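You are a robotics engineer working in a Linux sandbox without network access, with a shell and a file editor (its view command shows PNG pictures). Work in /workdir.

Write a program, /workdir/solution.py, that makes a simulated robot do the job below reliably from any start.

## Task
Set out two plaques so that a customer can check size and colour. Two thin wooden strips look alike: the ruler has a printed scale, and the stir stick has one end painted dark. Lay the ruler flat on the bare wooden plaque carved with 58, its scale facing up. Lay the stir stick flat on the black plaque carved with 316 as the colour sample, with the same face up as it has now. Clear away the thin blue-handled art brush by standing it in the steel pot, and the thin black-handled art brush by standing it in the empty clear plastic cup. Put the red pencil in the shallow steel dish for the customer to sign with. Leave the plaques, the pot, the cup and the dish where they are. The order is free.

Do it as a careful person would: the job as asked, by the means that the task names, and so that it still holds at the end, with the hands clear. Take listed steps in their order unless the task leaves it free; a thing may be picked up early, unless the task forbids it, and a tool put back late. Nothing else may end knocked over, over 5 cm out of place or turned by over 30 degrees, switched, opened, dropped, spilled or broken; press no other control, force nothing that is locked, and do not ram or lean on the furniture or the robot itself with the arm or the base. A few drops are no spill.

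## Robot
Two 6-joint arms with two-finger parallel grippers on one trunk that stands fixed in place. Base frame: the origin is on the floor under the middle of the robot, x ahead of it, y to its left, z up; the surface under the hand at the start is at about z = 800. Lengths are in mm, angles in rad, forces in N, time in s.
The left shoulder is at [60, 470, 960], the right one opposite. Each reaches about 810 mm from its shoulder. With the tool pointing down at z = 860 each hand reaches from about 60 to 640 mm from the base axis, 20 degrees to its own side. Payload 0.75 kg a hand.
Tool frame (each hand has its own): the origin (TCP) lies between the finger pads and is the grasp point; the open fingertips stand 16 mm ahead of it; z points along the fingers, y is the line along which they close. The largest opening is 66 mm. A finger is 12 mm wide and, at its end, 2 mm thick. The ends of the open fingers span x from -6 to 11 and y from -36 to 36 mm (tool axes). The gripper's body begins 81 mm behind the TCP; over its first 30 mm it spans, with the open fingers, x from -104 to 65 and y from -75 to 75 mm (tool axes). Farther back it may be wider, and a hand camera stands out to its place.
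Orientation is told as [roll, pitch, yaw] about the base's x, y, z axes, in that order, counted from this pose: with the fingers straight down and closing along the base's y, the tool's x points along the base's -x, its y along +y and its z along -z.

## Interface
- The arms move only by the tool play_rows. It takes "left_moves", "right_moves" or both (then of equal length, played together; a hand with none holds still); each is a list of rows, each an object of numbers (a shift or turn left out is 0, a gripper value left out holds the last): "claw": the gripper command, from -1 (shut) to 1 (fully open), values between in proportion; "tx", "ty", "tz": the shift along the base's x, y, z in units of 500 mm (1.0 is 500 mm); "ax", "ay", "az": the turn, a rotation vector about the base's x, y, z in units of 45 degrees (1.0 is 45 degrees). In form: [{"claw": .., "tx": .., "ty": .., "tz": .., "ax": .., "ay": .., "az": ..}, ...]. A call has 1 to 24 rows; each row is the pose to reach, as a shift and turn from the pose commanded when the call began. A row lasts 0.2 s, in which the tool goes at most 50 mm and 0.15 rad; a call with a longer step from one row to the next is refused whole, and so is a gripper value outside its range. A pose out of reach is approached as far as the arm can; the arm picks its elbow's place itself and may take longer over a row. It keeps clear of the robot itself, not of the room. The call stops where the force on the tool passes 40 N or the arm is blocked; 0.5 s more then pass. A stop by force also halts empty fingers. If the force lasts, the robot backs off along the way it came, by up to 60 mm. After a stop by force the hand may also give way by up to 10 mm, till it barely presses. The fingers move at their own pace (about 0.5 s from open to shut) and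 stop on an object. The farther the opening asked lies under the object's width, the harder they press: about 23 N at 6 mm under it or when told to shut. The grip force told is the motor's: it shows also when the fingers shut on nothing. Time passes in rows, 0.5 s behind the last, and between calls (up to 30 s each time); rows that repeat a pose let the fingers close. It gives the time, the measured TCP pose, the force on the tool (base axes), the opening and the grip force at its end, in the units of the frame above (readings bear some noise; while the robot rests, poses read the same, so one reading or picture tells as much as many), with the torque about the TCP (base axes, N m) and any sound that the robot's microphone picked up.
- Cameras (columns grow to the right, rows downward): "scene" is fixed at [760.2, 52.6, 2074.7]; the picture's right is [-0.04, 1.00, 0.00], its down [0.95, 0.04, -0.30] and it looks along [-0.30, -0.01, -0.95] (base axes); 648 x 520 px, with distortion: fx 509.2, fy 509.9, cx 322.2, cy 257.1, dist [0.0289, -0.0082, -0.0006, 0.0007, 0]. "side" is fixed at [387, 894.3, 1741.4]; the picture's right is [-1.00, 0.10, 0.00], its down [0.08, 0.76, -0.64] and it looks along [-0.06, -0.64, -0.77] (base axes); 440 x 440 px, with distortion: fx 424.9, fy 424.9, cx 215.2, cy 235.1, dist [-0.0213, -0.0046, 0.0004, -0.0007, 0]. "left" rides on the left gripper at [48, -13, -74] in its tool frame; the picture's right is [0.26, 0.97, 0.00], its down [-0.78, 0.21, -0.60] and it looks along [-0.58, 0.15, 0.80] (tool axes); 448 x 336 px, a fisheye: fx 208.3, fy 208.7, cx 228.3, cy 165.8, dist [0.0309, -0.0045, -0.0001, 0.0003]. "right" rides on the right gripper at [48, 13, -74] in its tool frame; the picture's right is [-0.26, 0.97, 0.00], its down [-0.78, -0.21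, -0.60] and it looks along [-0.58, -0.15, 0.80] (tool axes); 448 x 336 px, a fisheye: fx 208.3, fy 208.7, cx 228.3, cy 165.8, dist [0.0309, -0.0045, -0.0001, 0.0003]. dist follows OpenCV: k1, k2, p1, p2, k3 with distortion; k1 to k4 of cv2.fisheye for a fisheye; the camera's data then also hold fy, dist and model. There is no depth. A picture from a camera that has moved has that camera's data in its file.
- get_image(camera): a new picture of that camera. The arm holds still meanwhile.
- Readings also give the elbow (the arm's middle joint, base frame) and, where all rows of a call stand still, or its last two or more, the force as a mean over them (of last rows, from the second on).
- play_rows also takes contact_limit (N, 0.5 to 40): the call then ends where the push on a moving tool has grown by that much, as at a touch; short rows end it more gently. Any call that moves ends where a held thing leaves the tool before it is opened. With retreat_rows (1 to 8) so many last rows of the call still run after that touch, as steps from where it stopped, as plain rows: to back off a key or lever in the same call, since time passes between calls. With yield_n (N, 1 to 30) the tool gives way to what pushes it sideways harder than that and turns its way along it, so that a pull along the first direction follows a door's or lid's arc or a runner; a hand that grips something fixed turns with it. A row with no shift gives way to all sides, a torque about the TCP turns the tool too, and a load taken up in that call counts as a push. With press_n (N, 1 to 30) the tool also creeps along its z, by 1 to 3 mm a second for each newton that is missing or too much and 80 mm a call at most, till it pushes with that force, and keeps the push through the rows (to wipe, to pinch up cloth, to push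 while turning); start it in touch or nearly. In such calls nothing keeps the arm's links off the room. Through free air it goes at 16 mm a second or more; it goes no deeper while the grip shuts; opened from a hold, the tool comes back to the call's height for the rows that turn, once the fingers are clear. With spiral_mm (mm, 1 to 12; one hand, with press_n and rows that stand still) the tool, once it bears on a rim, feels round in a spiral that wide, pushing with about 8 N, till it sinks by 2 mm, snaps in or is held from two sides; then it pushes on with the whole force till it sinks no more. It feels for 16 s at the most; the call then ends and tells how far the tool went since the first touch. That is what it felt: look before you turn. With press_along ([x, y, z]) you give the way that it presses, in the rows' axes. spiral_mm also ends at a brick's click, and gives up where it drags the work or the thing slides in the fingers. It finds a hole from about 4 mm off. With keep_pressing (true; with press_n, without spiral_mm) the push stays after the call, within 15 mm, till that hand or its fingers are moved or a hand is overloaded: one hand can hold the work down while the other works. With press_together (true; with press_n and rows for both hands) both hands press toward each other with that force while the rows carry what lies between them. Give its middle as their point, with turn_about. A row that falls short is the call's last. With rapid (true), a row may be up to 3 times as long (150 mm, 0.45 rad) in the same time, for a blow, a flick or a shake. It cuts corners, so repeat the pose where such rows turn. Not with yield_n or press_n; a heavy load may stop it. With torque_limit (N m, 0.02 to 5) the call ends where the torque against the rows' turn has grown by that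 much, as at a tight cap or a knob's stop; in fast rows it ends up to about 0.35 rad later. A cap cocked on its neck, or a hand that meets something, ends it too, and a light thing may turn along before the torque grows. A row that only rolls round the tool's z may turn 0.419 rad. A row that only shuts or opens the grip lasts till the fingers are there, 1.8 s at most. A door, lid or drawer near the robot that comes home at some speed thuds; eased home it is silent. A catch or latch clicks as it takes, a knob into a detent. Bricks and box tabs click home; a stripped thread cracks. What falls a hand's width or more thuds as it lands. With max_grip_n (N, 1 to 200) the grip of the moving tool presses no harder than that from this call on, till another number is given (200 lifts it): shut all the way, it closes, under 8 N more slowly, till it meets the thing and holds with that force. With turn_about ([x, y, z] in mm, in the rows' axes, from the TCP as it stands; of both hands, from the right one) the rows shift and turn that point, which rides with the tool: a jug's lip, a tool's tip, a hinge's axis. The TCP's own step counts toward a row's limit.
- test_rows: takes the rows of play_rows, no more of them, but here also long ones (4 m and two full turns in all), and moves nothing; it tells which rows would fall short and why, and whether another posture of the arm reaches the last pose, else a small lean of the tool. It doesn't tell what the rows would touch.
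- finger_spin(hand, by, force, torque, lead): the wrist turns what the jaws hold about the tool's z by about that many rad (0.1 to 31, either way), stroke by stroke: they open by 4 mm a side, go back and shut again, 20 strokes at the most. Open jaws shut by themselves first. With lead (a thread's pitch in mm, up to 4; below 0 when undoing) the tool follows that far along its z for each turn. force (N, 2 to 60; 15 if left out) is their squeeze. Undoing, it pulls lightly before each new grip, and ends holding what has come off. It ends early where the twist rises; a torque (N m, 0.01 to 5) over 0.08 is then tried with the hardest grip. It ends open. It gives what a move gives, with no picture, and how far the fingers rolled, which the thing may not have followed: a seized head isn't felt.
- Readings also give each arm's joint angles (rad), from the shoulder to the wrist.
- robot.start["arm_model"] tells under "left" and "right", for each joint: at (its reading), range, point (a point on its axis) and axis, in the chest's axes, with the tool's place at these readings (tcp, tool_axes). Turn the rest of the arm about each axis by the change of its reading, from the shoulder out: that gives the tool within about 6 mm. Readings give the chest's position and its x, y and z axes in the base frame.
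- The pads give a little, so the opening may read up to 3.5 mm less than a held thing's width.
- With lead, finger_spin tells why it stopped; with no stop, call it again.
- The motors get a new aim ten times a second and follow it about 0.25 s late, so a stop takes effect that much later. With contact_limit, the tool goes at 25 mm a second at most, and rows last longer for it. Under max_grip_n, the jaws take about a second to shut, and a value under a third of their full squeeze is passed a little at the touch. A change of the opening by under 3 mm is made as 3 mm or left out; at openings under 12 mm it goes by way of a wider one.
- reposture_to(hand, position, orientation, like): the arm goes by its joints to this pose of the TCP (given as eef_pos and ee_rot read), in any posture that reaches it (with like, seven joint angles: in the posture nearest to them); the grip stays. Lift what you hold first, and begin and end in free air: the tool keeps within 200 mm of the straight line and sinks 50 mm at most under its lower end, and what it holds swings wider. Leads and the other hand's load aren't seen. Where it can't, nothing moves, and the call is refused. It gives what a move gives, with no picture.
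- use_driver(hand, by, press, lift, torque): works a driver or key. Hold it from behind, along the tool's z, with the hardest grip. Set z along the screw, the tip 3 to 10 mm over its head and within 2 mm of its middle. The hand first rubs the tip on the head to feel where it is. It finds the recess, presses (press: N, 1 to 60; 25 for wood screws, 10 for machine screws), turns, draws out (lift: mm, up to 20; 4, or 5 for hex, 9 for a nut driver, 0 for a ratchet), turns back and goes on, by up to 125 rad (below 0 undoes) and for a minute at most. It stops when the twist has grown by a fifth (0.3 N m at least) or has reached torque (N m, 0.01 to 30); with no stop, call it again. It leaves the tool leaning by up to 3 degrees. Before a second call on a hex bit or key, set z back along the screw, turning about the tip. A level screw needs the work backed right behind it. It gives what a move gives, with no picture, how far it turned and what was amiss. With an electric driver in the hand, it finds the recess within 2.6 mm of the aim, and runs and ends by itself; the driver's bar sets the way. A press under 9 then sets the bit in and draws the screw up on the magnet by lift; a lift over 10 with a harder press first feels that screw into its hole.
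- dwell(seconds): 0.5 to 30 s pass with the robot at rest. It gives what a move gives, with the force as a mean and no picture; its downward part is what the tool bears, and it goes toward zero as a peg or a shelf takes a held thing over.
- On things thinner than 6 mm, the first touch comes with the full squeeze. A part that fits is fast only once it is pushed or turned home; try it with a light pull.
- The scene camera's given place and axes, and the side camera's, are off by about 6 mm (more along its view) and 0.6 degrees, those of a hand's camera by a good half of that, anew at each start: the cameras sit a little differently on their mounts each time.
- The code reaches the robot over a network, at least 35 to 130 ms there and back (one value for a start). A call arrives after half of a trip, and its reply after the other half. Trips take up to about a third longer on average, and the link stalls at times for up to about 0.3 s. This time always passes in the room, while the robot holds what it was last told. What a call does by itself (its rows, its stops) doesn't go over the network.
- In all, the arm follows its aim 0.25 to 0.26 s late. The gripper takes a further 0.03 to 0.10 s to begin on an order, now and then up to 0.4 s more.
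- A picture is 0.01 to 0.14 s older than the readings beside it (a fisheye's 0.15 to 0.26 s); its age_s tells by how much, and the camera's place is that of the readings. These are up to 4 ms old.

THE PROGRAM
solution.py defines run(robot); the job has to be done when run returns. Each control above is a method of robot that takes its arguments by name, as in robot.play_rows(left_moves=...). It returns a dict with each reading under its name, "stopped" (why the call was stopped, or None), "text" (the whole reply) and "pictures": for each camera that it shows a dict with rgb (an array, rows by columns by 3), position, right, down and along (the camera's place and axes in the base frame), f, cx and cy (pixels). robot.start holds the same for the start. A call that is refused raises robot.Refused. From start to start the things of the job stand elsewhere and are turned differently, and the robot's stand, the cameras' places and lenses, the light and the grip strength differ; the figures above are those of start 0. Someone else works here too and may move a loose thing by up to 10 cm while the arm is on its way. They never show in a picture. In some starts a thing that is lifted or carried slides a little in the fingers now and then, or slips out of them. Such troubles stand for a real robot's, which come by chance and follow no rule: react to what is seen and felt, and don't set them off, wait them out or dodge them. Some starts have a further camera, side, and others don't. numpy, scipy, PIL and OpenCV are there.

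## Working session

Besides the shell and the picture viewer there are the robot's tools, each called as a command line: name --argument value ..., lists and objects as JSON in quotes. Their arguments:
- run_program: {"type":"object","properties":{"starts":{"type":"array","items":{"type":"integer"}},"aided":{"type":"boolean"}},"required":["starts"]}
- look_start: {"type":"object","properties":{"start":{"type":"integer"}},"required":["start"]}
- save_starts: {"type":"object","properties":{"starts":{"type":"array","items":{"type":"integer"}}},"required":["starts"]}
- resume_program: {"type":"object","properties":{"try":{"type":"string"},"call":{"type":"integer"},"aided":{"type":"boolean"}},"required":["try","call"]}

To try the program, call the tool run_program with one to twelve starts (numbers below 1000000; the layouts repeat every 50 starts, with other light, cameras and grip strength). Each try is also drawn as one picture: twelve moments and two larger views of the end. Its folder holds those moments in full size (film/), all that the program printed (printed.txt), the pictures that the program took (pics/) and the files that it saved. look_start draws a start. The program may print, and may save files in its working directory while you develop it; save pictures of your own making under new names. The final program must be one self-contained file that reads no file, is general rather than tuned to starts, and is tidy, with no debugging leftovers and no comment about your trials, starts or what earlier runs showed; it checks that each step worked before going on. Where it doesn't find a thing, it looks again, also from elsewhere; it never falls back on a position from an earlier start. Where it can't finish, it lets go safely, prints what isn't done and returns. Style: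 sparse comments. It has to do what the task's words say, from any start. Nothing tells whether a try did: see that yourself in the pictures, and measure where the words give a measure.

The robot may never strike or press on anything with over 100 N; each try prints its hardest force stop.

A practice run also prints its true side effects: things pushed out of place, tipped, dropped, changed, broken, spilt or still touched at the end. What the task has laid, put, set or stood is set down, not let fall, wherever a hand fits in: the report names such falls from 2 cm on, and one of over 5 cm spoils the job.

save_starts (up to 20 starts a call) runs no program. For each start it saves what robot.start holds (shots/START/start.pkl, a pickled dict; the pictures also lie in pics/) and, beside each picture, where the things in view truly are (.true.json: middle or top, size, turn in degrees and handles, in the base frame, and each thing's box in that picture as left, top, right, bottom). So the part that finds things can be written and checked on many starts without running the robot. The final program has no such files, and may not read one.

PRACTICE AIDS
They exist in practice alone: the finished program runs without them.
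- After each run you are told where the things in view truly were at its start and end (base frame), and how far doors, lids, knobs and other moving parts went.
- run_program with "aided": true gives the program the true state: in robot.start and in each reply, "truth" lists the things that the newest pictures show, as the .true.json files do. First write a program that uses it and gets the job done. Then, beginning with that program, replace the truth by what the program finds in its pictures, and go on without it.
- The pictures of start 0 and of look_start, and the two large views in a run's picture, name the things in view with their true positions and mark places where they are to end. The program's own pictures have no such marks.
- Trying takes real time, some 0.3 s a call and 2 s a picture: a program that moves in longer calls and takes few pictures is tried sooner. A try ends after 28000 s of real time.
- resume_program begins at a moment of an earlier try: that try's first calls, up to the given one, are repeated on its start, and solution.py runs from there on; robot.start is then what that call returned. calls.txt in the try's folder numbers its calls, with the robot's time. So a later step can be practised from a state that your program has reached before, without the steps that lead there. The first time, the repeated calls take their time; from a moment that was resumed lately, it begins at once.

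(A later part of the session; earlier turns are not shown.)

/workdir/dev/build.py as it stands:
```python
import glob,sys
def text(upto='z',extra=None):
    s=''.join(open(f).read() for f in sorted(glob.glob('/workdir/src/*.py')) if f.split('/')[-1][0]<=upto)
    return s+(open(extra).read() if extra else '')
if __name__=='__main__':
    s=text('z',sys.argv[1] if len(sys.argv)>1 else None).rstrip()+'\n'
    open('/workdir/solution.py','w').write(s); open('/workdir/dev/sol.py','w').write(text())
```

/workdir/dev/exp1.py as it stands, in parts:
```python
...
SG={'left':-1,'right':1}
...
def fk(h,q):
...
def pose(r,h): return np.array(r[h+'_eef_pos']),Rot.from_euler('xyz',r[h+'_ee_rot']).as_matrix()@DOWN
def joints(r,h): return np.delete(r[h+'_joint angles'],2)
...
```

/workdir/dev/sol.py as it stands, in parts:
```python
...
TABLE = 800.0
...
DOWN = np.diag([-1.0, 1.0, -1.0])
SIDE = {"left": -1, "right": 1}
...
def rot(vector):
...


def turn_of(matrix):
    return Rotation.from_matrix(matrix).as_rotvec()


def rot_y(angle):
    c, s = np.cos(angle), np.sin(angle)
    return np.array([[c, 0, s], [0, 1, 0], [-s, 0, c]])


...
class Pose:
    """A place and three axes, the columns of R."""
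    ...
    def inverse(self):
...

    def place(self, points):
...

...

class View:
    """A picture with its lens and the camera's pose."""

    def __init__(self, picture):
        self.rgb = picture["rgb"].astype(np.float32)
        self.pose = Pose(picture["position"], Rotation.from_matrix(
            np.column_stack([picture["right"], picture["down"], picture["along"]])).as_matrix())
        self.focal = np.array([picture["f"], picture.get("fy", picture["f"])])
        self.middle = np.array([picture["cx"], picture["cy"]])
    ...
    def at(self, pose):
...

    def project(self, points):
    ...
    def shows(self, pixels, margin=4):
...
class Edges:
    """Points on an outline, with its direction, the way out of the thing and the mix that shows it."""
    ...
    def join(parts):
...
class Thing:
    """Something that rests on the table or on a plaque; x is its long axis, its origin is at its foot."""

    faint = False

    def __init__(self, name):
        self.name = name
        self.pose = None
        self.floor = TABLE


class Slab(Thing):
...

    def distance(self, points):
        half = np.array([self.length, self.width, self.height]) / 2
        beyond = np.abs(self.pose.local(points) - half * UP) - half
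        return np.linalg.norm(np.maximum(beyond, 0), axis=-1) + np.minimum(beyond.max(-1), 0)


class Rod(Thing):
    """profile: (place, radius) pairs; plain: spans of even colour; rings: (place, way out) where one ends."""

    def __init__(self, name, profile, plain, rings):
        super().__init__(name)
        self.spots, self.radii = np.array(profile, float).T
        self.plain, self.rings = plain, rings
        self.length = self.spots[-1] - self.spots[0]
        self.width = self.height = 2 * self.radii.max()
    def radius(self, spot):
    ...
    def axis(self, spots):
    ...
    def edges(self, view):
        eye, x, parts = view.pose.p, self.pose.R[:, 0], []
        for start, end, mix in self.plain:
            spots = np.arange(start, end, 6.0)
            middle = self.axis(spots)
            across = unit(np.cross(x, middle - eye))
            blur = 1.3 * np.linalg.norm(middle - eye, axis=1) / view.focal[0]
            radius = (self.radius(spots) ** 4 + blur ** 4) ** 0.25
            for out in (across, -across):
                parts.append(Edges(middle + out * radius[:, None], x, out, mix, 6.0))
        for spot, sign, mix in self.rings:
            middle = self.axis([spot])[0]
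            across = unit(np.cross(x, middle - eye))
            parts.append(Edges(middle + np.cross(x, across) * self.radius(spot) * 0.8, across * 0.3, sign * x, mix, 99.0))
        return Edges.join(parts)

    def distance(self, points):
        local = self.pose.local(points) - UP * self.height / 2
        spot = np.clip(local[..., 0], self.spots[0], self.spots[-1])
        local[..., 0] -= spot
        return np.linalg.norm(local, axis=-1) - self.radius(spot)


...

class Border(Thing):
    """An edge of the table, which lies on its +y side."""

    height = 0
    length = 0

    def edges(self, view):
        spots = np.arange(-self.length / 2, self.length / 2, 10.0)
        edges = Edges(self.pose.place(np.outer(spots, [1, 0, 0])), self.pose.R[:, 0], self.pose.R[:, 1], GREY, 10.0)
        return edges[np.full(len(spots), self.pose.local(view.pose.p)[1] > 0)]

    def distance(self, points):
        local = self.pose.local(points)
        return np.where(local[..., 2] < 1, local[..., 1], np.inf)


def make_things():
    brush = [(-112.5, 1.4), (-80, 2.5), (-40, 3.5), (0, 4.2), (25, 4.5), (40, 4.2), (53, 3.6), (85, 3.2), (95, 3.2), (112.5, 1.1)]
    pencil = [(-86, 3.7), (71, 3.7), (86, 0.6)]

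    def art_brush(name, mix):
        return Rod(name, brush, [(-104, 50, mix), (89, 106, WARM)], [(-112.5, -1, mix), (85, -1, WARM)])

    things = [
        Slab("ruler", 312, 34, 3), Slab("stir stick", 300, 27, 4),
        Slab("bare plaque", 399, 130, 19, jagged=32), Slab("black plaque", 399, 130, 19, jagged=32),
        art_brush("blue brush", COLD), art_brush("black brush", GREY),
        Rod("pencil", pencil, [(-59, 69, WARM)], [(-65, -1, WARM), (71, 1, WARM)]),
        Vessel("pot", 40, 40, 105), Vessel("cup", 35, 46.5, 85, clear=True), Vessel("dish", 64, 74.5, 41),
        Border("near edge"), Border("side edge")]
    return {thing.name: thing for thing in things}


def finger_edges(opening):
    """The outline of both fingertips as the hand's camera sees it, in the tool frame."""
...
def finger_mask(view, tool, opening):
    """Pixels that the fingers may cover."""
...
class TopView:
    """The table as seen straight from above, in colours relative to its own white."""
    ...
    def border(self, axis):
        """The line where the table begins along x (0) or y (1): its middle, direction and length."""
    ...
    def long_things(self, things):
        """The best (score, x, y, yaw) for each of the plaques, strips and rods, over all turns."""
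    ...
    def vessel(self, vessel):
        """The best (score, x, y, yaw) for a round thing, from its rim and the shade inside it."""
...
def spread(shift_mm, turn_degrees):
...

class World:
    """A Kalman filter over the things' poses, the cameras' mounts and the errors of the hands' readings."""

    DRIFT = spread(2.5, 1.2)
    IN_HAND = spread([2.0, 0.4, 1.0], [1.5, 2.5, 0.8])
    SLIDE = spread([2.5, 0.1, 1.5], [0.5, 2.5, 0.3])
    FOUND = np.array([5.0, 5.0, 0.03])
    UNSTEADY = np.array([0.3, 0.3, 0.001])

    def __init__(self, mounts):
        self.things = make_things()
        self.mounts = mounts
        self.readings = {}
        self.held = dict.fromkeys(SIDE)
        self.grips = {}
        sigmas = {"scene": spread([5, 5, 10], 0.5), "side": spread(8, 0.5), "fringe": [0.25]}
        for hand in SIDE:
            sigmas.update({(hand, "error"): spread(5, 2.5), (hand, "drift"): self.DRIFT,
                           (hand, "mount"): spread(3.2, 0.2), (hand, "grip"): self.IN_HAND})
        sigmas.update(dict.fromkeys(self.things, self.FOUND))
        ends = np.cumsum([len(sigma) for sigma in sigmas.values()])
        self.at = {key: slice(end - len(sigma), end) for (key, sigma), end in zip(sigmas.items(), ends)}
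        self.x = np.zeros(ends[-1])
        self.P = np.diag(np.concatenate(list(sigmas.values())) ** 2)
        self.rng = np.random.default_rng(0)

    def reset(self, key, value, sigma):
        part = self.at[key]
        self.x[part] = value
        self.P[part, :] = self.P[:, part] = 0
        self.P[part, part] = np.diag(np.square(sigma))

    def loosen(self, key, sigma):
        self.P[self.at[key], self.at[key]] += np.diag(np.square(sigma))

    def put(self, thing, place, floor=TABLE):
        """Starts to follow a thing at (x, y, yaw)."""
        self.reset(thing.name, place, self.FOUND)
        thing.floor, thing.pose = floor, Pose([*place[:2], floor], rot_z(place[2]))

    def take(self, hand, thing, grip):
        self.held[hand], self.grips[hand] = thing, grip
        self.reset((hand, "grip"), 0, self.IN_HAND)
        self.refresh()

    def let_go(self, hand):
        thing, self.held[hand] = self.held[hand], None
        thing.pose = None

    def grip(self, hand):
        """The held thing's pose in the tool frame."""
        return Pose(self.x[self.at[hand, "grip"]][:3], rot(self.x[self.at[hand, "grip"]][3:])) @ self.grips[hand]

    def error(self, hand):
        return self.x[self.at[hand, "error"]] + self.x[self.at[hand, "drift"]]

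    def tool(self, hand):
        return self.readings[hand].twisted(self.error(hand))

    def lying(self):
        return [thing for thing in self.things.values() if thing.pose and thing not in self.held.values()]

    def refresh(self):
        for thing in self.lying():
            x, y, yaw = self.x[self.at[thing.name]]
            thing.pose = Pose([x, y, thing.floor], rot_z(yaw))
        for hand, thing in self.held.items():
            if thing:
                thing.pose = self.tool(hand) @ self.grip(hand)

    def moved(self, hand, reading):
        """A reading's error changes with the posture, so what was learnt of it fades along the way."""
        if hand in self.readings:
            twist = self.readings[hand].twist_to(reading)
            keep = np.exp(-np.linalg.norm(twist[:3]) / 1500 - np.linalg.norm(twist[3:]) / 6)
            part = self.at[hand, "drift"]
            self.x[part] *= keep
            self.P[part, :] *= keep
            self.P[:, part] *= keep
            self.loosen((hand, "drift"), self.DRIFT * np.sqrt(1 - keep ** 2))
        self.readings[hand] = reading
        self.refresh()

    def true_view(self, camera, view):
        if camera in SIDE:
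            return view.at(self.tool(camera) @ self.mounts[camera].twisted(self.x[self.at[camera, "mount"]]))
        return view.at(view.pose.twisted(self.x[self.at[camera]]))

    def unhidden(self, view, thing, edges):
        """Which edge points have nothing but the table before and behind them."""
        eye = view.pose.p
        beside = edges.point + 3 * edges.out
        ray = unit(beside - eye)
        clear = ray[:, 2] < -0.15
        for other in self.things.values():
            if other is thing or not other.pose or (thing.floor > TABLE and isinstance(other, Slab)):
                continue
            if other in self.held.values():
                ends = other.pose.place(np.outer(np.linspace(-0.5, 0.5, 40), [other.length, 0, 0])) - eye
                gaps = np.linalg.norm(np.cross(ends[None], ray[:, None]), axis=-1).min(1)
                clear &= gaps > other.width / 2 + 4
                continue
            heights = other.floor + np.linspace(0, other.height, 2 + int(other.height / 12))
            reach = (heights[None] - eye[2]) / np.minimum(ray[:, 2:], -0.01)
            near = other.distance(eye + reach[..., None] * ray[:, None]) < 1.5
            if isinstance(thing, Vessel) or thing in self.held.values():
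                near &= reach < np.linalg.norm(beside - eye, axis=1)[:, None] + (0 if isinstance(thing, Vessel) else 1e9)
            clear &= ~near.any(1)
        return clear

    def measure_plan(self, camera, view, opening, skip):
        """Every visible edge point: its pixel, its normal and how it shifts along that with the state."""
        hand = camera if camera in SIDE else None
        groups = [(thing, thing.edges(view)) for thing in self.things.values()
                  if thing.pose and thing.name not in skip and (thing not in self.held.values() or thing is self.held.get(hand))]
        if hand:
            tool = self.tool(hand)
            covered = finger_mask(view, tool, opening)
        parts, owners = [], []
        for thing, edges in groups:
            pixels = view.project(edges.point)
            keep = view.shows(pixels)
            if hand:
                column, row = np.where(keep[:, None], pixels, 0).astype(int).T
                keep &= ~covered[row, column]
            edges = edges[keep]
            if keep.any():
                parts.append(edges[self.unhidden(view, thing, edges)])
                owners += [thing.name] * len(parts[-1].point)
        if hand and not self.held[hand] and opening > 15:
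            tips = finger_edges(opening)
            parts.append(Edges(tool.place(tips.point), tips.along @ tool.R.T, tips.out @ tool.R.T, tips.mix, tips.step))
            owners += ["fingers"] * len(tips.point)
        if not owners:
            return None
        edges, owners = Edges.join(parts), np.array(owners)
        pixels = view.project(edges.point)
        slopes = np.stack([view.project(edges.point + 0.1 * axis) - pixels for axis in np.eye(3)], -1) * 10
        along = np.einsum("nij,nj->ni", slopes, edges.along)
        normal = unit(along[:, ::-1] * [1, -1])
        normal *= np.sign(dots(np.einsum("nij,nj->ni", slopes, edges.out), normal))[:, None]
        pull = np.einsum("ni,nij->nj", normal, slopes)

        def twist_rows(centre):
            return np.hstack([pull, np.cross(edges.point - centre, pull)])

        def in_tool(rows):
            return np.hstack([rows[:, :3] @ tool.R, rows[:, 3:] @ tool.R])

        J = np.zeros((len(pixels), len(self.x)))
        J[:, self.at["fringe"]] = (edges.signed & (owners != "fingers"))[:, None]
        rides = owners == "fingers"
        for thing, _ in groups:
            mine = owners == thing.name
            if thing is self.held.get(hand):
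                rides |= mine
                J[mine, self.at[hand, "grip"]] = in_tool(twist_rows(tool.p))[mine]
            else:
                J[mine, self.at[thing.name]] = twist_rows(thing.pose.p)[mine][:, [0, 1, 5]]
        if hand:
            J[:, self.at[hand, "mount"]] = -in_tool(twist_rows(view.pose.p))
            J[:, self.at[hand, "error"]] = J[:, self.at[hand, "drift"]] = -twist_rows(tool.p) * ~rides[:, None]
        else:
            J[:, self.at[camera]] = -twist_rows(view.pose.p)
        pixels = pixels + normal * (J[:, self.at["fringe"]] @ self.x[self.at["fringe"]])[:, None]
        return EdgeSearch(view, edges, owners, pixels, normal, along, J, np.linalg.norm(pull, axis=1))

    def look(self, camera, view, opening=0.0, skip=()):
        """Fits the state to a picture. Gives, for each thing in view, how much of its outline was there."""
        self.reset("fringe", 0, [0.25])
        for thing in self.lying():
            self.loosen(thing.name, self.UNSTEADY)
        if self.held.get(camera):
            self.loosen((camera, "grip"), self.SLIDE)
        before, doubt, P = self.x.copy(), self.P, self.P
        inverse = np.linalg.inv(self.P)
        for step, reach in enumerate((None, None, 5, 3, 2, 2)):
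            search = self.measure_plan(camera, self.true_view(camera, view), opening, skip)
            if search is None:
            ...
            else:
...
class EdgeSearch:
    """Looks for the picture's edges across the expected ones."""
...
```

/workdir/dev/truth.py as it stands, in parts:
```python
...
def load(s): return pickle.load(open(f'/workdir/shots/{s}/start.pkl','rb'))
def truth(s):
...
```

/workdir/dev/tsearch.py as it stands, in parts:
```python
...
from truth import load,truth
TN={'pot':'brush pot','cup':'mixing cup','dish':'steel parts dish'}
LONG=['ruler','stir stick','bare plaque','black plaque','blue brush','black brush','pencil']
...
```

```bash
cd /workdir/dev; export OMP_NUM_THREADS=1; cat > v2.py <<'E'
from tw import *
st,log=pickle.load(open('../runs/003_start0/log.pkl','rb'))
ims=[]
for t,h,r,cmd in log:
    if t=='claw' and h=='right':
        v=View(r['pictures'][h]); m=Pose(*pose(st,h)).inverse()@View(st['pictures'][h]).pose
        tool=v.pose@m.inverse(); im=cv2.resize(v.rgb.astype(np.uint8),None,fx=1.5,fy=1.5)
        for x in range(-160,161,20):
            u=v.project(tool.place([x,0,12]))*1.5
            cv2.circle(im,tuple(u.astype(int).tolist()),2,(255,0,0) if x else (0,255,0),-1)
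        ims.append(im)
cv2.imwrite('../view/h.png',np.vstack([np.hstack(ims[:2]),np.hstack(ims[2:])])[...,::-1])
E
python v2.py
```

```text
(no output)
```

View /workdir/view/h.png

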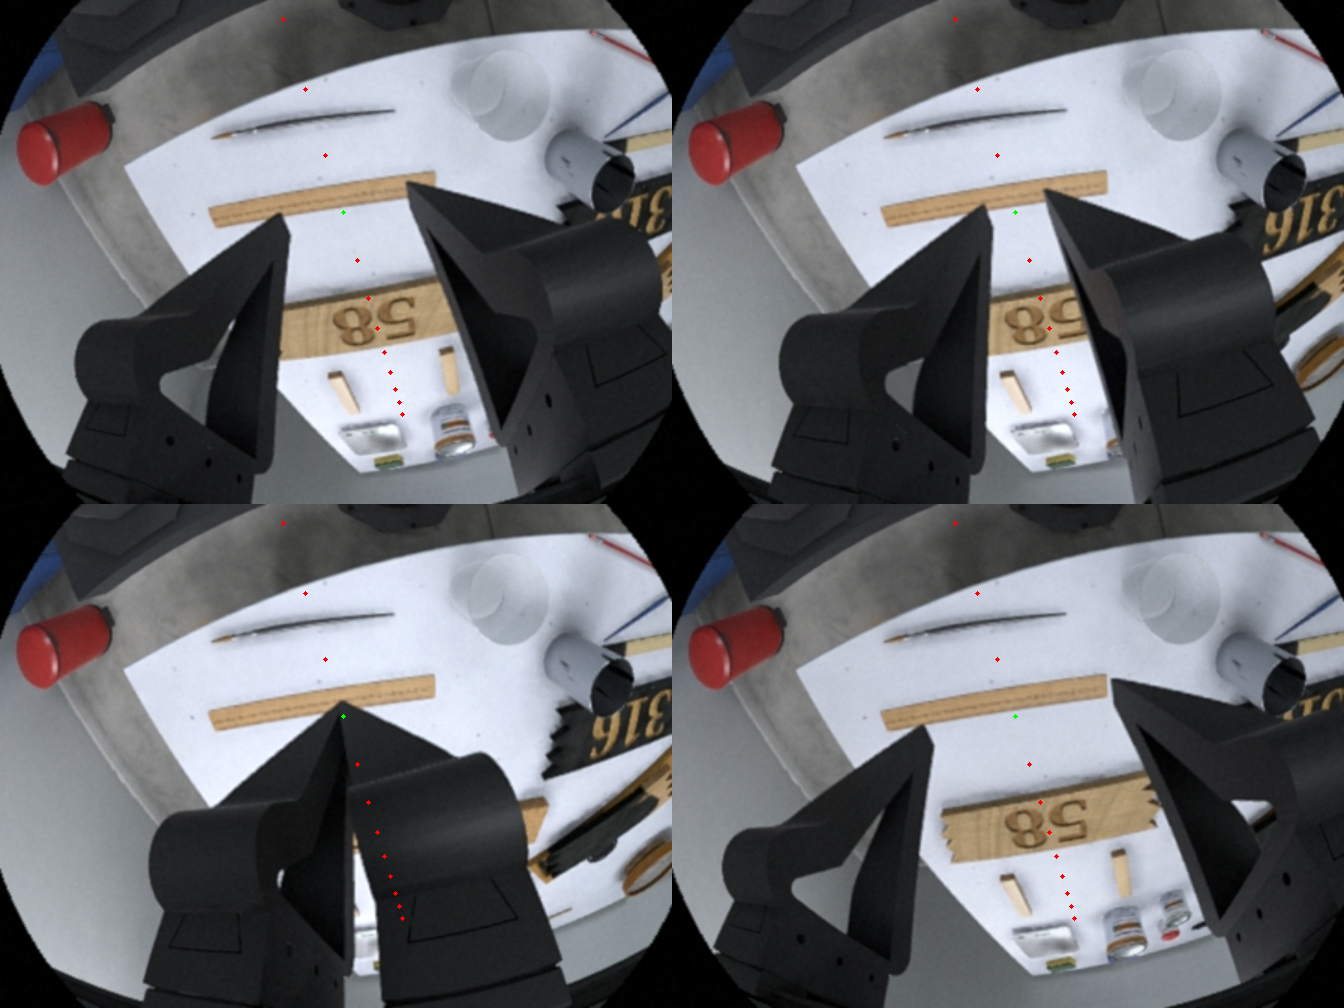

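```bash
cd /workdir/dev; export OMP_NUM_THREADS=1; cat > c1.py <<'E'
from truth import *
from exp1 import *
np.set_printoptions(linewidth=220,suppress=True,precision=3)
A=[];E=[];side=0
for s in range(40):
    st=load(s); A.append(np.r_[st['chest position'],np.ravel(st['chest axes'])[[1,2,5]]]); side+='side' in st['pictures']
    for h in SG:
        p,R=pose(st,h); p2,R2=fk(h,joints(st,h)); E.append(np.r_[p-p2,p,st[h+'_ee_rot']])
A=np.array(A);E=np.array(E); print(A.min(0),A.max(0)); print(E.min(0),E.max(0),side); print(E[::2].mean(0),E[1::2].mean(0)); print(st.keys())
import json
print(json.load(open('/workdir/shots/0/pics/'+[f for f in __import__('os').listdir('/workdir/shots/0/pics') if 'scene.true' in f][0]))['things'][:3])
E
python c1.py
```

```text
[ -0.2  -0.2 959.8  -0.    0.    0. ] [  0.3   0.2 960.2   0.    0.    0. ]
[  -0.884   -0.775   -0.652  258.1   -304.1   1087.3     -0.012    0.002   -0.002] [   0.536    0.766    0.744  396.6    470.5   1164.6      0.014    0.011    0.004] 40
[  -0.097    0.313    0.174  282.173   89.572 1094.303    0.011    0.006   -0.001] [  -0.282   -0.343    0.034  301.135 -185.175 1110.067   -0.008    0.006    0.001]
dict_keys(['stopped', 'text', 'clock', 'left_eef_pos', 'left_ee_rot', 'left_force', 'left_ft_torque', 'left_opening', 'left_grip_force', 'left_joint angles', 'left_elbow', 'right_eef_pos', 'right_ee_rot', 'right_force', 'right_ft_torque', 'right_opening', 'right_grip_force', 'right_joint angles', 'right_elbow', 'chest position', 'chest axes', 'pictures', 'arm_model'])
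[{'name': 'ruler', 'centre': [437.0, -365.0, 801.0], 'size': [312.0, 34.0, 3.0], 'yaw': -98.0, 'tilt': 0, 'foot_top_z': [800.0, 803.0], 'box': [102, 257, 222, 291]}, {'name': 'bare plaque', 'centre': [672.0, -346.0, 809.0], 'size': [399.0, 130.0, 19.0], 'yaw': -94.0, 'tilt': 0, 'foot_top_z': [800.0, 819.0], 'box': [65, 332, 238, 405]}, {'name': 'stir stick', 'centre': [470.0, 190.0, 802.0], 'size': [300.0, 27.0, 4.0], 'yaw': -90.0, 'tilt': 0, 'foot_top_z': [800.0, 804.0], 'box': [318, 288, 436, 303]}]
```

```bash
cd /workdir; cp -r src dev/src_old; python - <<'E'
import re
s=open('src/a_geometry.py').read()
a=s.index('def rot_y(angle)'); b=s.index('class View:')
s=s[:a]+'''def rot_about(axis, angle):
    i, j = (axis + 1) % 3, (axis + 2) % 3
    R = np.zeros(np.shape(angle) + (3, 3))
    R[..., axis, axis] = 1
    R[..., i, i] = R[..., j, j] = np.cos(angle)
    R[..., j, i], R[..., i, j] = np.sin(angle), -np.sin(angle)
    return R


rot_x, rot_y, rot_z = (functools.partial(rot_about, axis) for axis in range(3))


def norm(vector):
    return np.linalg.norm(vector, axis=-1)


def unit(vector):
    return vector / np.maximum(norm(vector), 1e-9)[..., None]


def dots(a, b):
    return (a * b).sum(-1)


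def vectors(*parts):
    return np.stack(np.broadcast_arrays(*parts), -1).astype(float)


def combinations(*choices):
    return np.array(list(itertools.product(*choices)), float).T


class Pose:
    """A place and three axes, the columns of R; or an array of such poses."""

    def __init__(self, p, R):
        self.p = np.asarray(p, float)
        self.R = np.broadcast_to(R, self.p.shape + (3,))

    def __getitem__(self, index):
        return Pose(self.p[index], self.R[index])

    def __matmul__(self, other):
        return Pose(self.p + dots(self.R, other.p[..., None, :]), self.R @ other.R)

    def inverse(self):
        back = np.swapaxes(self.R, -1, -2)
        return Pose(-dots(back, self.p[..., None, :]), back)

    def place(self, points):
        return np.asarray(points) @ np.swapaxes(self.R, -1, -2) + (self.p if self.p.ndim == 1 else self.p[..., None, :])

    def local(self, points):
        return (np.asarray(points) - self.p) @ self.R

    def shifted(self, shift):
        return Pose(self.p + shift, self.R)

    def twisted(self, twist):
        return Pose(self.p + twist[:3], rot(twist[3:]) @ self.R)

    def twist_to(self, other):
        return np.r_[other.p - self.p, turn_of(other.R @ self.R.T)]


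'''+s[b:]
s=s.replace("return Rotation.from_matrix(matrix).as_rotvec()","return Rotation.from_matrix(np.array(matrix)).as_rotvec()")
s+='''# ---------------------------------------------------------------- the arms' kinematics and shape

UPPER_ARM, FOREARM, HAND, BEND = 305.9, 300.0, 199.7, 0.1974
LOWEST, HIGHEST = np.array([[-2.0, -1.5, 0.62, -2.0, 0.4, -2.8], [2.0, 1.12, 2.95, 2.0, 2.08, 2.8]])
FINGERTIP = np.array([3.7, 0, 16.3])


def shoulder(hand):
    return np.array([60.0, -470.0 * SIDE[hand], 960.0])


def skeleton(hand, joints):
    """The elbow, the wrist and the tool's pose."""
    q, side = np.moveaxis(joints, -1, 0), SIDE[hand]
    fore = rot_z(side * q[0]) @ rot_y(q[1] + q[2])
    elbow = shoulder(hand) + UPPER_ARM * (rot_z(side * q[0]) @ rot_y(q[1] + BEND))[..., 2]
    wrist = elbow + FOREARM * fore[..., 2]
    R = fore @ rot_z(side * q[3]) @ rot_y(q[4]) @ rot_z(side * q[5])
    return elbow, wrist, Pose(wrist + HAND * R[..., 2], R)


def tool_at(hand, joints):
    return skeleton(hand, joints)[2]


def joints_for(hand, tool):
    """The joint angles for a tool pose; the arm is stretched out toward one that is too far."""
    wrist, side = tool.p - HAND * tool.R[..., 2] - shoulder(hand), SIDE[hand]
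    bend = np.arccos(np.clip((dots(wrist, wrist) - UPPER_ARM ** 2 - FOREARM ** 2) / (2 * UPPER_ARM * FOREARM), -1, 1))
    lean = np.arctan2(norm(wrist[..., :2]), wrist[..., 2]) - np.arctan2(FOREARM * np.sin(bend), UPPER_ARM + FOREARM * np.cos(bend))
    heading = np.arctan2(wrist[..., 1], wrist[..., 0])
    M = rot_y(-lean - bend) @ rot_z(-heading) @ tool.R
    return vectors(side * heading, lean - BEND, bend + BEND, side * np.arctan2(M[..., 1, 2], M[..., 0, 2]),
                   np.arccos(np.clip(M[..., 2, 2], -1, 1)), side * np.arctan2(M[..., 2, 1], -M[..., 2, 0]))


def strain(joints):
    """What a posture costs; infinite outside the range in which the arm works well."""
    beyond = np.maximum(np.stack([(1.15 - joints[..., 2]) / 0.25, (0.8 - joints[..., 4]) / 0.25,
                                  (np.abs(joints[..., 5]) - 2.4) / 0.3, np.abs(joints[..., 3]) / 1.5]), 0)
    return np.where(((joints > LOWEST) & (joints < HIGHEST)).all(-1), (beyond ** 2).sum(0), np.inf)


def gripper_balls(opening):
    """Balls (x, y, z, radius) that cover the gripper, in the tool frame."""
    finger = np.array([[0, 1.4, 15, 1.4], [3.7, 1.4, 15, 1.4], [7.4, 1.4, 15, 1.4], [-1, 3, 8, 3], [7, 3, 8, 3],
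                       [-2.5, 5, -2, 5], [7, 5, -2, 5], [-4, 8, -15, 8], [7, 8, -15, 8], [-5, 14, -32, 14],
                       [8, 14, -32, 14], [-8, 20, -58, 21], [8, 20, -58, 21], [8, 38, -58, 20]]) + [0, opening / 2, 0, 0]
    body = [[0, y, -100, 27] for y in (-54, -27, 0, 27, 54)] + [
        [45, -14, -88, 24], [45, 14, -88, 24], [42, 0, -122, 28], [-50, 0, -116, 30], [-80, -10, -106, 28],
        [-80, 10, -106, 28], [0, 0, -130, 42], [0, 0, -165, 42]]
    return np.vstack([finger, finger * [1, -1, 1, 1], body])


def arm_balls(hand, joints, opening):
    """The middles and radii of balls that cover the gripper and the forearm."""
    elbow, wrist, tool = skeleton(hand, joints)
    balls = gripper_balls(opening)
    fore = wrist[..., None, :] + np.linspace(0, 1, 9)[:, None] * (elbow - wrist)[..., None, :]
    return np.concatenate([tool.place(balls[:, :3]), fore], -2), np.r_[balls[:, 3], [42] * 9]


def first_hit(eye, rays, middles, radii):
    """How far each ray runs before it meets one of the balls."""
    along = rays @ (middles - eye).T
    hit = (dots(middles - eye, middles - eye) - along ** 2 < radii ** 2) & (along > 0)
    return np.where(hit, along, np.inf).min(1)


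'''
open('src/a_geometry.py','w').write(s)

s=open('src/b_things.py').read()
s=s.replace('''    faint = False

    def __init__(self, name):
        self.name = name
        self.pose = None
        self.floor = TABLE
''','''    faint = False

    def __init__(self, name):
        self.name = name
        self.pose = None
        self.floor = TABLE
        self.settled = False
''')
s=s.replace('''        return np.linalg.norm(np.maximum(beyond, 0), axis=-1) + np.minimum(beyond.max(-1), 0)
''','''        return norm(np.maximum(beyond, 0)) + np.minimum(beyond.max(-1), 0)

    def crossing(self, eye, rays):
        eye, rays = self.pose.local(eye), rays @ self.pose.R
        reach = (np.linspace(0, self.height, 3) - eye[2]) / np.minimum(rays[:, 2:], -0.01)
        spots = np.abs(eye[:2] + reach[..., None] * rays[:, None, :2])
        return np.where((spots < np.array([self.length, self.width]) / 2 + 1.5).all(-1), reach, np.inf).min(1)

    def balls(self):
        x, y = combinations(np.linspace(-0.5, 0.5, 21) * (self.length - 4), np.array([-0.5, 0.5]) * (self.width - 4))
        return vectors(x, y, self.height / 2), np.full(len(x), self.height / 2)
''')
s=s.replace('''        return np.linalg.norm(local, axis=-1) - self.radius(spot)
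''','''        return norm(local) - self.radius(spot)

    def crossing(self, eye, rays):
        spots = np.arange(self.spots[0], self.spots[-1], 3.0)
        return first_hit(eye, rays, self.axis(spots), self.radius(spots) + 2)

    def balls(self):
        spots = np.linspace(self.spots[0], self.spots[-1], 21)
        return vectors(spots, 0, self.height / 2), self.radius(spots)
''')
a=s.index("    def distance(self, points):\n        local = np.asarray(points) - self.pose.p"); b=s.index('class Border')
s=s[:a]+'''    def distance(self, points):
        local = np.asarray(points) - self.pose.p
        beside = vectors(norm(local[..., :2]) - self.foot, local[..., 2])
        wall = np.array([self.rim - self.foot, self.height])
        return norm(beside - np.clip(beside @ wall / (wall @ wall), 0, 1)[..., None] * wall)

    def crossing(self, eye, rays):
        shares = np.linspace(0, 1, 12)
        reach = (TABLE + self.height * shares - eye[2]) / np.minimum(rays[:, 2:], -0.01)
        radial = norm(eye[:2] + reach[..., None] * rays[:, None, :2] - self.pose.p[:2])
        return np.where((radial < self.foot + (self.rim - self.foot) * shares + 1.5) & (reach > 0), reach, np.inf).min(1)


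'''+s[b:]
s=s.replace('''    def distance(self, points):
        local = self.pose.local(points)
        return np.where(local[..., 2] < 1, local[..., 1], np.inf)
''','''    def crossing(self, eye, rays):
        reach = (TABLE - eye[2]) / np.minimum(rays[:, 2], -0.01)
        return np.where(self.pose.local(eye + reach[:, None] * rays)[:, 1] < 1.5, reach, np.inf)
''')
s=s.replace("np.linalg.norm(middle - eye, axis=1)","norm(middle - eye)")
open('src/b_things.py','w').write(s)

s=open('src/d_world.py').read()
a=s.index('class World:'); b=s.index('    def look(self')
s=s[:a]+'''class World:
    """A Kalman filter over the things' poses, the cameras' mounts and the errors of the arms' readings."""

    ARM = np.r_[np.radians([0.6, 0.4, 0.5, 1.0, 0.8, 0.5, 0.8, 3.8, 2.2, 2.8]), 2.5, 2.5, 2.0]
    DRIFT = spread(1.8, 0.45)
    IN_HAND = spread([2.0, 0.4, 1.0], [1.5, 2.0, 0.8])
    SLIDE = spread([2.5, 0.1, 1.0], [0.5, 1.5, 0.3])
    FOUND = np.array([5.0, 5.0, 0.03])
    UNSTEADY = np.array([0.3, 0.3, 0.001])

    def __init__(self, mounts):
        self.things = make_things()
        self.mounts = mounts
        self.readings, self.openings, self.grips = {}, {}, {}
        self.held = dict.fromkeys(SIDE)
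        sigmas = {"scene": spread([5, 5, 10], 0.5), "fringe": [0.25]}
        for hand in SIDE:
            sigmas.update({(hand, "arm"): self.ARM, (hand, "drift"): self.DRIFT,
                           (hand, "mount"): spread(3.2, 0.2), (hand, "grip"): self.IN_HAND})
        sigmas.update(dict.fromkeys(self.things, self.FOUND))
        ends = np.cumsum([len(sigma) for sigma in sigmas.values()])
        self.at = {key: slice(end - len(sigma), end) for (key, sigma), end in zip(sigmas.items(), ends)}
        self.x = np.zeros(ends[-1])
        self.P = np.diag(np.concatenate(list(sigmas.values())) ** 2)
        self.rng = np.random.default_rng(0)

    def reset(self, key, value, sigma):
        part = self.at[key]
        self.x[part] = value
        self.P[part, :] = self.P[:, part] = 0
        self.P[part, part] = np.diag(np.square(sigma))

    def loosen(self, key, sigma):
        self.P[self.at[key], self.at[key]] += np.diag(np.square(sigma))

    def put(self, thing, place, floor=TABLE):
        """Starts to follow a thing at (x, y, yaw)."""
        self.reset(thing.name, place, self.FOUND)
        thing.floor, thing.pose, thing.settled = floor, Pose([*place[:2], floor], rot_z(place[2])), False

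    def take(self, hand, thing):
        self.held[hand], self.grips[hand] = thing, self.tool(hand).inverse() @ thing.pose
        self.reset((hand, "grip"), 0, self.IN_HAND)

    def grip(self, hand):
        """The held thing's pose in the tool frame."""
        slide = self.x[self.at[hand, "grip"]]
        return Pose(slide[:3], rot(slide[3:])) @ self.grips[hand]

    def error_rows(self, hand, joints):
        """How the true tool lies off the read one, as a twist that is linear in the state."""
        tools = tool_at(hand, joints + 1e-5 * np.eye(7, 6))
        turns = np.column_stack([tools[6].twist_to(tools[joint]) for joint in range(6)]) * 1e5
        rows = np.zeros((6, len(self.x)))
        rows[:, self.at[hand, "arm"]] = np.hstack([turns, turns[:, [0, 3, 4, 5]] * (np.arange(6) > 2)[:, None], np.eye(6, 3)])
        rows[:, self.at[hand, "drift"]] = np.eye(6)
        return rows

    def joints(self, hand):
        return joints_for(hand, self.readings[hand])

    def tool(self, hand):
        return self.readings[hand].twisted(self.error_rows(hand, self.joints(hand)) @ self.x)

    def reading_for(self, hand, tool):
        """The joint angles that are read when the tool truly has this pose."""
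        joints = joints_for(hand, tool)
        for _ in range(3):
            joints = joints_for(hand, tool.twisted(-self.error_rows(hand, joints) @ self.x))
        return joints

    def known(self):
        return [thing for thing in self.things.values() if thing.pose]

    def lying(self):
        return [thing for thing in self.known() if not thing.settled and thing not in self.held.values()]

    def refresh(self):
        for thing in self.lying():
            x, y, yaw = self.x[self.at[thing.name]]
            thing.pose = Pose([x, y, thing.floor], rot_z(yaw))
        for hand, thing in self.held.items():
            if thing:
                thing.pose = self.tool(hand) @ self.grip(hand)

    def moved(self, hand, reading):
        """Part of a reading's error changes with the posture, so what was learnt of it fades along the way."""
        if hand in self.readings:
            twist = self.readings[hand].twist_to(reading)
            keep = np.exp(-norm(twist[:3]) / 500 - norm(twist[3:]) / 2.5)
            part = self.at[hand, "drift"]
            self.x[part] *= keep
            self.P[part, :] *= keep
            self.P[:, part] *= keep
            self.loosen((hand, "drift"), self.DRIFT * np.sqrt(1 - keep ** 2))
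        self.readings[hand] = reading
        self.refresh()

    def arm(self, hand):
        return arm_balls(hand, joints_for(hand, self.tool(hand)), self.openings[hand])

    def true_view(self, camera, view):
        if camera in SIDE:
            return view.at(self.tool(camera) @ self.mounts[camera].twisted(self.x[self.at[camera, "mount"]]))
        return view.at(view.pose.twisted(self.x[self.at[camera]]))

    def sight(self, camera, view):
        """A test that tells which points the camera sees past the arms."""
        arms = [self.arm(hand) for hand in SIDE if hand != camera]
        covered = finger_mask(view, self.tool(camera), self.openings[camera]) if camera in SIDE else None

        def sees(points):
            pixels, offsets = view.project(points), points - view.pose.p
            seen = view.shows(pixels)
            if covered is not None:
                column, row = np.where(seen[:, None], pixels, 0).astype(int).T
                seen &= ~covered[row, column]
            for middles, radii in arms:
                seen &= first_hit(view.pose.p, unit(offsets), middles, radii + 4) > norm(offsets) + 15
            return seen
        return sees

    def stands_out(self, view, thing, edges):
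        """Which edge points have nothing before them and, but for vessels, only the table behind them."""
        offsets = edges.point + 3 * edges.out - view.pose.p
        rays = unit(offsets)
        clear = rays[:, 2] < -0.15
        for other in self.known():
            if other is not thing:
                clear &= other.crossing(view.pose.p, rays) > (norm(offsets) if isinstance(thing, Vessel) else 1e9)
        return clear

    def expected(self, camera, view):
        """The edge points that the picture should show, and whose they are."""
        sees, parts, owners = self.sight(camera, view), [], []
        for thing in self.known():
            edges = thing.edges(view)
            edges = edges[sees(edges.point) & (not thing.settled)]
            parts.append(edges[self.stands_out(view, thing, edges)])
            owners += [thing.name] * len(parts[-1].point)
        if camera in SIDE and not self.held[camera] and self.openings[camera] > 15:
            tool, tips = self.tool(camera), finger_edges(self.openings[camera])
            parts.append(Edges(tool.place(tips.point), tips.along @ tool.R.T, tips.out @ tool.R.T, tips.mix, tips.step))
            owners += ["fingers"] * len(tips.point)
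        return (Edges.join(parts), np.array(owners)) if owners else (None, None)

    def edge_search(self, camera, view):
        """For every expected edge point its pixel, its normal and how it shifts along that with the state."""
        edges, owners = self.expected(camera, view)
        if edges is None:
            return None
        pixels = view.project(edges.point)
        slopes = np.stack([view.project(edges.point + 0.1 * axis) - pixels for axis in np.eye(3)], -1) * 10
        along = np.einsum("nij,nj->ni", slopes, edges.along)
        normal = unit(along[:, ::-1] * [1, -1])
        normal *= np.sign(dots(np.einsum("nij,nj->ni", slopes, edges.out), normal))[:, None]
        pull = np.einsum("ni,nij->nj", normal, slopes)

        def twist_rows(centre, axes=np.eye(3)):
            return np.hstack([pull @ axes, np.cross(edges.point - centre, pull) @ axes])

        J = np.zeros((len(pixels), len(self.x)))
        J[:, self.at["fringe"]] = (edges.signed & (owners != "fingers"))[:, None]
        for thing in self.lying():
            J[:, self.at[thing.name]] = twist_rows(thing.pose.p)[:, [0, 1, 5]] * (owners == thing.name)[:, None]
        for hand, thing in self.held.items():
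            tool, rides = self.tool(hand), np.zeros(len(J))
            if thing:
                rides += owners == thing.name
                J[:, self.at[hand, "grip"]] = twist_rows(tool.p, tool.R) * rides[:, None]
            if hand == camera:
                rides -= owners != "fingers"
                J[:, self.at[hand, "mount"]] = -twist_rows(view.pose.p, tool.R)
            J += (twist_rows(tool.p) * rides[:, None]) @ self.error_rows(hand, self.joints(hand))
        if camera not in SIDE:
            J[:, self.at[camera]] = -twist_rows(view.pose.p)
        pixels = pixels + normal * (J[:, self.at["fringe"]] @ self.x[self.at["fringe"]])[:, None]
        return EdgeSearch(view, edges, owners, pixels, normal, along, J, norm(pull))

'''+s[b:]
s=s.replace("def look(self, camera, view, opening=0.0, skip=()):","def look(self, camera, view):")
s=s.replace('''        if self.held.get(camera):
            self.loosen((camera, "grip"), self.SLIDE)
''','''        for hand in SIDE:
            self.loosen((hand, "grip"), self.SLIDE * bool(self.held[hand]))
''')
s=s.replace("self.measure_plan(camera, self.true_view(camera, view), opening, skip)","self.edge_search(camera, self.true_view(camera, view))")
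open('src/d_world.py','w').write(s)
E
cd dev; cat > tw.py <<'E'
import time,sys,pickle
from sol import *
from exp1 import pose
from truth import truth
np.set_printoptions(linewidth=220,suppress=True,precision=2)
TN={'pot':'brush pot','cup':'mixing cup','dish':'steel parts dish'}
PARKED={h:Pose([105,-225*g,1100],rot_z(1.39*g)@DOWN) for h,g in SIDE.items()}
def setup(st,scene):
    mounts={h:Pose(*pose(st,h)).inverse()@View(st['pictures'][h]).pose for h in SIDE}
    w=World(mounts); v=View(scene); tv=TopView(v); th=w.things
    for h in SIDE: w.moved(h,PARKED[h]); w.openings[h]=65.9
    f=tv.long_things([t for t in th.values() if isinstance(t,(Slab,Rod))])
    for n in TN: f[n]=tv.vessel(th[n])
    for n,x in f.items(): w.put(th[n],x[1:])
    for a,n in enumerate(('near edge','side edge')):
        b=tv.border(a)
        if b: w.put(th[n],b[0]); th[n].length=b[1]
    return w,f,w.look('scene',v)
def errs(w,T):
    o=[]
    for n,t in w.things.items():
        if TN.get(n,n) in T and t.pose:
            tt=T[TN.get(n,n)]; x=w.x[w.at[n]]; dy=0 if n in TN else (np.degrees(x[2])-tt['yaw']+90)%180-90
            o.append(f"{n[:7]} {x[0]-tt['centre'][0]:.1f},{x[1]-tt['centre'][1]:.1f},{dy:.1f}")
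    return ' | '.join(o)
def sup(s): return ' '.join(f'{n[:7]}:{a:.2f}/{b:.0f}' for n,(a,b) in sorted(s.items()))
def draw(w,k=2):
    s=w.search; im=cv2.resize(s.view.rgb.astype(np.uint8),None,fx=k,fy=k,interpolation=cv2.INTER_CUBIC)
    for u,a in zip(s.pixels,w.agree): cv2.circle(im,tuple(((u+.5)*k-.5).round().astype(int).tolist()),1,(0,255,0) if a>.3 else (255,0,0),-1)
    return im
E
cat > tw2.py <<'E'
from tw import *
for s in (1,18):
    st,log,hy=pickle.load(open(f'../runs/004_start{s}/log.pkl','rb')); T=truth(s)
    w,f,sp=setup(st,log[0][2]['pictures']['scene']); print(errs(w,T))
    for t,h,r,cmd in log[1:]:
        for o in SIDE: w.moved(o,PARKED[o]) if o!=h else 0
        v=View(r['pictures'][h]); w.moved(h,v.pose@w.mounts[h].inverse()); b=w.tool(h); t0=time.time(); sp=w.look(h,v); t0=time.time()-t0
        d=b.twist_to(w.tool(h)); A=w.error_rows(h,w.joints(h)); sd=np.sqrt(np.diag(A@w.P@A.T))
        print(h[0],d[:3].round(1),np.degrees(d[3:]).round(1),np.degrees(sd[3:]).max().round(2),round(np.mean([a for a,b in sp.values() if b>5]),2),round(t0,2),end=' | ' if h=='left' else '\n')
    print(errs(w,T))
E
python build.py; python tw2.py
```

```text
ruler -3.1,-1.5,-0.2 | stir st -3.0,-0.4,0.4 | bare pl -2.6,-5.3,0.3 | black p -2.6,2.1,-0.0 | blue br -3.1,-0.9,-0.2 | black b -3.7,-1.9,-0.1 | pencil -0.2,-0.4,-0.4 | pot -2.4,-0.8,0.0 | cup -3.2,-1.6,0.0 | dish -2.8,0.7,0.0
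l [-3.1  1.2  2.7] [0.4 1.2 1.9] 0.27 0.97 0.23 | l [ 0.7  0.  -0.9] [ 0.   0.6 -0.1] 0.26 0.88 0.12 | l [ 2.  -1.7  0.7] [-0.1 -0.5 -0. ] 0.25 0.97 0.12 | l [-0.6  0.5  0.4] [ 0.1 -0.2  0.1] 0.25 0.95 0.15 | l [-1.7 -0.1  0.7] [-0.1 -0.4 -0.2] 0.28 0.83 0.11 | l [ 0.3 -0.6 -0.7] [ 0.1 -0.1 -0.1] 0.22 0.87 0.14 | l [-1.2  2.1 -1.7] [ 0.  -0.3  0. ] 0.23 0.94 0.11 | l [ 0.1 -0.1  0.6] [ 0.1 -0.2 -0.1] 0.22 0.97 0.13 | l [0.4 0.  0.2] [0.  0.1 0. ] 0.21 0.99 0.14 | l [0.2 0.1 0.9] [-0.1 -0.   0.1] 0.22 0.88 0.15 | l [ 1.7  0.6 -1.3] [0.  0.2 0.1] 0.22 0.96 0.13 | l [-1.   0.3  0.5] [-0.1 -0.4 -0.2] 0.22 0.99 0.11 | l [ 2.   0.6 -1.4] [-0.1  0.2  0. ] 0.22 0.94 0.13 | l [ 0.3 -0.3 -0.2] [ 0.1 -0.  -0.1] 0.31 0.96 0.11 | l [-0.4 -0.9  0.7] [ 0.1 -0.3  0.2] 0.23 0.97 0.13 | l [-0.3  0.7 -0.3] [-0.2 -0.2 -0.1] 0.21 0.94 0.14 | r [-0.9 -4.9  2.1] [-3.9  0.2 -1. ] 0.23 0.87 0.21
r [-0.4  4.3 -2.3] [ 0.   0.3 -0.1] 0.22 1.0 0.13
r [-4.2 -0.3 -2. ] [-0.  -0.1  0.1] 0.24 0.87 0.16
r [2.5 0.3 0.8] [-0.  -0.  -0.2] 0.21 0.94 0.14
r [1.2 0.1 1.2] [-0.  -0.2  0. ] 0.22 0.99 0.13
r [-7.2  1.4 -3.1] [-0.2  0.5  0.3] 0.22 0.86 0.17
r [1.8 0.1 1. ] [ 0.1 -0.1 -0.2] 0.28 1.0 0.12
r [-0.2  1.5 -2.1] [-0.1  0.   0. ] 0.2 0.84 0.15
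r [ 0.8 -0.5  1. ] [-0.2 -0.  -0.2] 0.3 0.98 0.11
r [-0.4  0.  -0. ] [-0.   0.2 -0.1] 0.27 1.0 0.1
r [ 0.4 -0.4 -2.6] [0.1 0.1 0.1] 0.18 0.89 0.16
r [ 1.   0.2 -0.3] [-0.1  0.3 -0.1] 0.18 0.92 0.18
r [0.4 1.  1.7] [ 0.4 -0.4 -0. ] 0.21 0.99 0.13
r [-0.3 -1.8 -0.8] [-0.1  0.1  0. ] 0.18 0.93 0.16
r [-0.6  1.7 -0.4] [-0.  0. -0.] 0.18 0.92 0.16
r [ 0.3 -0.3 -0.4] [-0.   0.1 -0.2] 0.18 0.98 0.14
ruler -3.0,-2.4,-0.3 | stir st -1.7,-0.7,0.3 | bare pl -3.5,-5.1,-0.1 | black p -1.5,2.0,-0.2 | blue br -2.6,-1.5,-0.0 | black b -2.8,-1.7,-0.4 | pencil 0.9,0.3,-0.6 | pot -2.1,-2.1,0.0 | cup -3.3,-1.5,0.0 | dish -2.2,0.9,0.0
ruler 15.5,-4.2,1.0 | stir st 10.0,-5.5,0.6 | bare pl 15.5,-2.2,0.4 | black p 8.3,-4.2,0.6 | blue br 7.2,-9.3,1.6 | black b 16.3,-3.5,-0.1 | pencil 11.9,-5.1,0.3 | pot 12.0,-5.0,0.0 | cup 13.1,-6.7,0.0 | dish 4.7,-6.3,0.0
l [ 3.5 -3.8  1.6] [ 0.9  2.2 -1. ] 0.26 0.91 0.24 | l [ 4.5  6.5 -0.7] [-0.1 -0.1 -0. ] 0.25 0.96 0.14 | l [  1.  -10.1  -2.1] [-0.1 -0.2  0.2] 0.32 0.78 0.12 | l [-0.  -0.9 -1.3] [-0.   0.2 -0. ] 0.29 0.92 0.15 | l [0.7 0.5 1.3] [ 0.1 -0.5  0. ] 0.33 0.92 0.12 | l [ 2.2 -2.2 -0.6] [ 0.3 -0.  -0.5] 0.22 0.94 0.17 | l [ 0.4  2.6 -0.3] [-0.3 -0.1  0.1] 0.24 0.96 0.13 | l [0.5 1.2 0.8] [ 0.1 -0.1 -0.1] 0.21 0.98 0.14 | l [ 1.5 -1.2 -0. ] [-0.   0.2 -0.2] 0.21 0.98 0.16 | l [ 0.4 -1.  -0. ] [ 0.2 -0.2  0.2] 0.21 0.92 0.18 | l [ 0.8  0.1 -0.4] [-0.1  0.3  0.1] 0.23 0.99 0.15 | l [-0.2  0.8 -0.3] [-0.2 -0.1 -0.1] 0.22 0.98 0.13 | l [ 2.3  1.2 -0.7] [-0.   0.2  0.1] 0.2 0.97 0.17 | l [ 0.  -0.9 -0.3] [0.  0.  0.1] 0.3 0.94 0.13 | l [ 0.5 -0.1  0.5] [ 0.  -0.1  0.1] 0.24 0.99 0.12 | l [-1.  -2.2 -0.8] [ 0.1  0.  -0. ] 0.22 0.93 0.15 | r [13.4 -2.7 -0. ] [-5.3 -2.2  8.6] 0.22 0.93 0.26
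r [-1.5  3.8 -1.1] [-0.  0. -0.] 0.23 0.98 0.15
r [-3.1 -3.  -5.7] [0.5 0.2 0. ] 0.25 0.94 0.19
r [ 4.3 -0.6  2.1] [0.1 0.2 0. ] 0.2 0.92 0.17
r [ 1.8 -0.1  0.7] [-0.1 -0.1  0.2] 0.2 0.96 0.14
r [-9.8  2.5 -8.4] [-0.2  0.7  0.1] 0.26 0.91 0.17
r [2.4 0.1 2.8] [ 0.1 -0.  -0.2] 0.24 0.97 0.15
r [-0.4  1.1 -0.2] [-0.3  0.   0.1] 0.21 0.94 0.16
r [ 1.2 -0.6  1.4] [-0.1 -0.2  0. ] 0.27 0.95 0.13
r [-1.  -0.8  1.1] [-0.1  0.2 -0.4] 0.24 1.0 0.1
r [ 0.5 -1.1 -2.5] [0.1 0.3 0.1] 0.18 0.93 0.16
r [1.4 1.5 0.7] [ 0.   0.4 -0.1] 0.18 1.0 0.18
r [0.5 0.7 1.2] [ 0.2 -0.3 -0.2] 0.2 1.0 0.14
r [-0.5 -1.7 -2.1] [-0.  -0.   0.2] 0.2 0.88 0.18
r [-0.2  1.6  0.1] [ 0.1 -0.  -0.1] 0.18 0.98 0.15
r [-1.1 -0.3 -0.1] [-0.   0.1  0. ] 0.18 0.99 0.15
ruler 9.3,-3.9,0.7 | stir st 6.2,-2.6,0.2 | bare pl 9.0,-2.0,0.1 | black p 5.7,-3.9,0.4 | blue br 4.0,-4.7,0.8 | black b 10.2,-3.9,0.2 | pencil 6.3,-1.1,-0.0 | pot 8.1,-3.3,0.0 | cup 7.5,-4.4,0.0 | dish 2.0,-2.5,0.0
```

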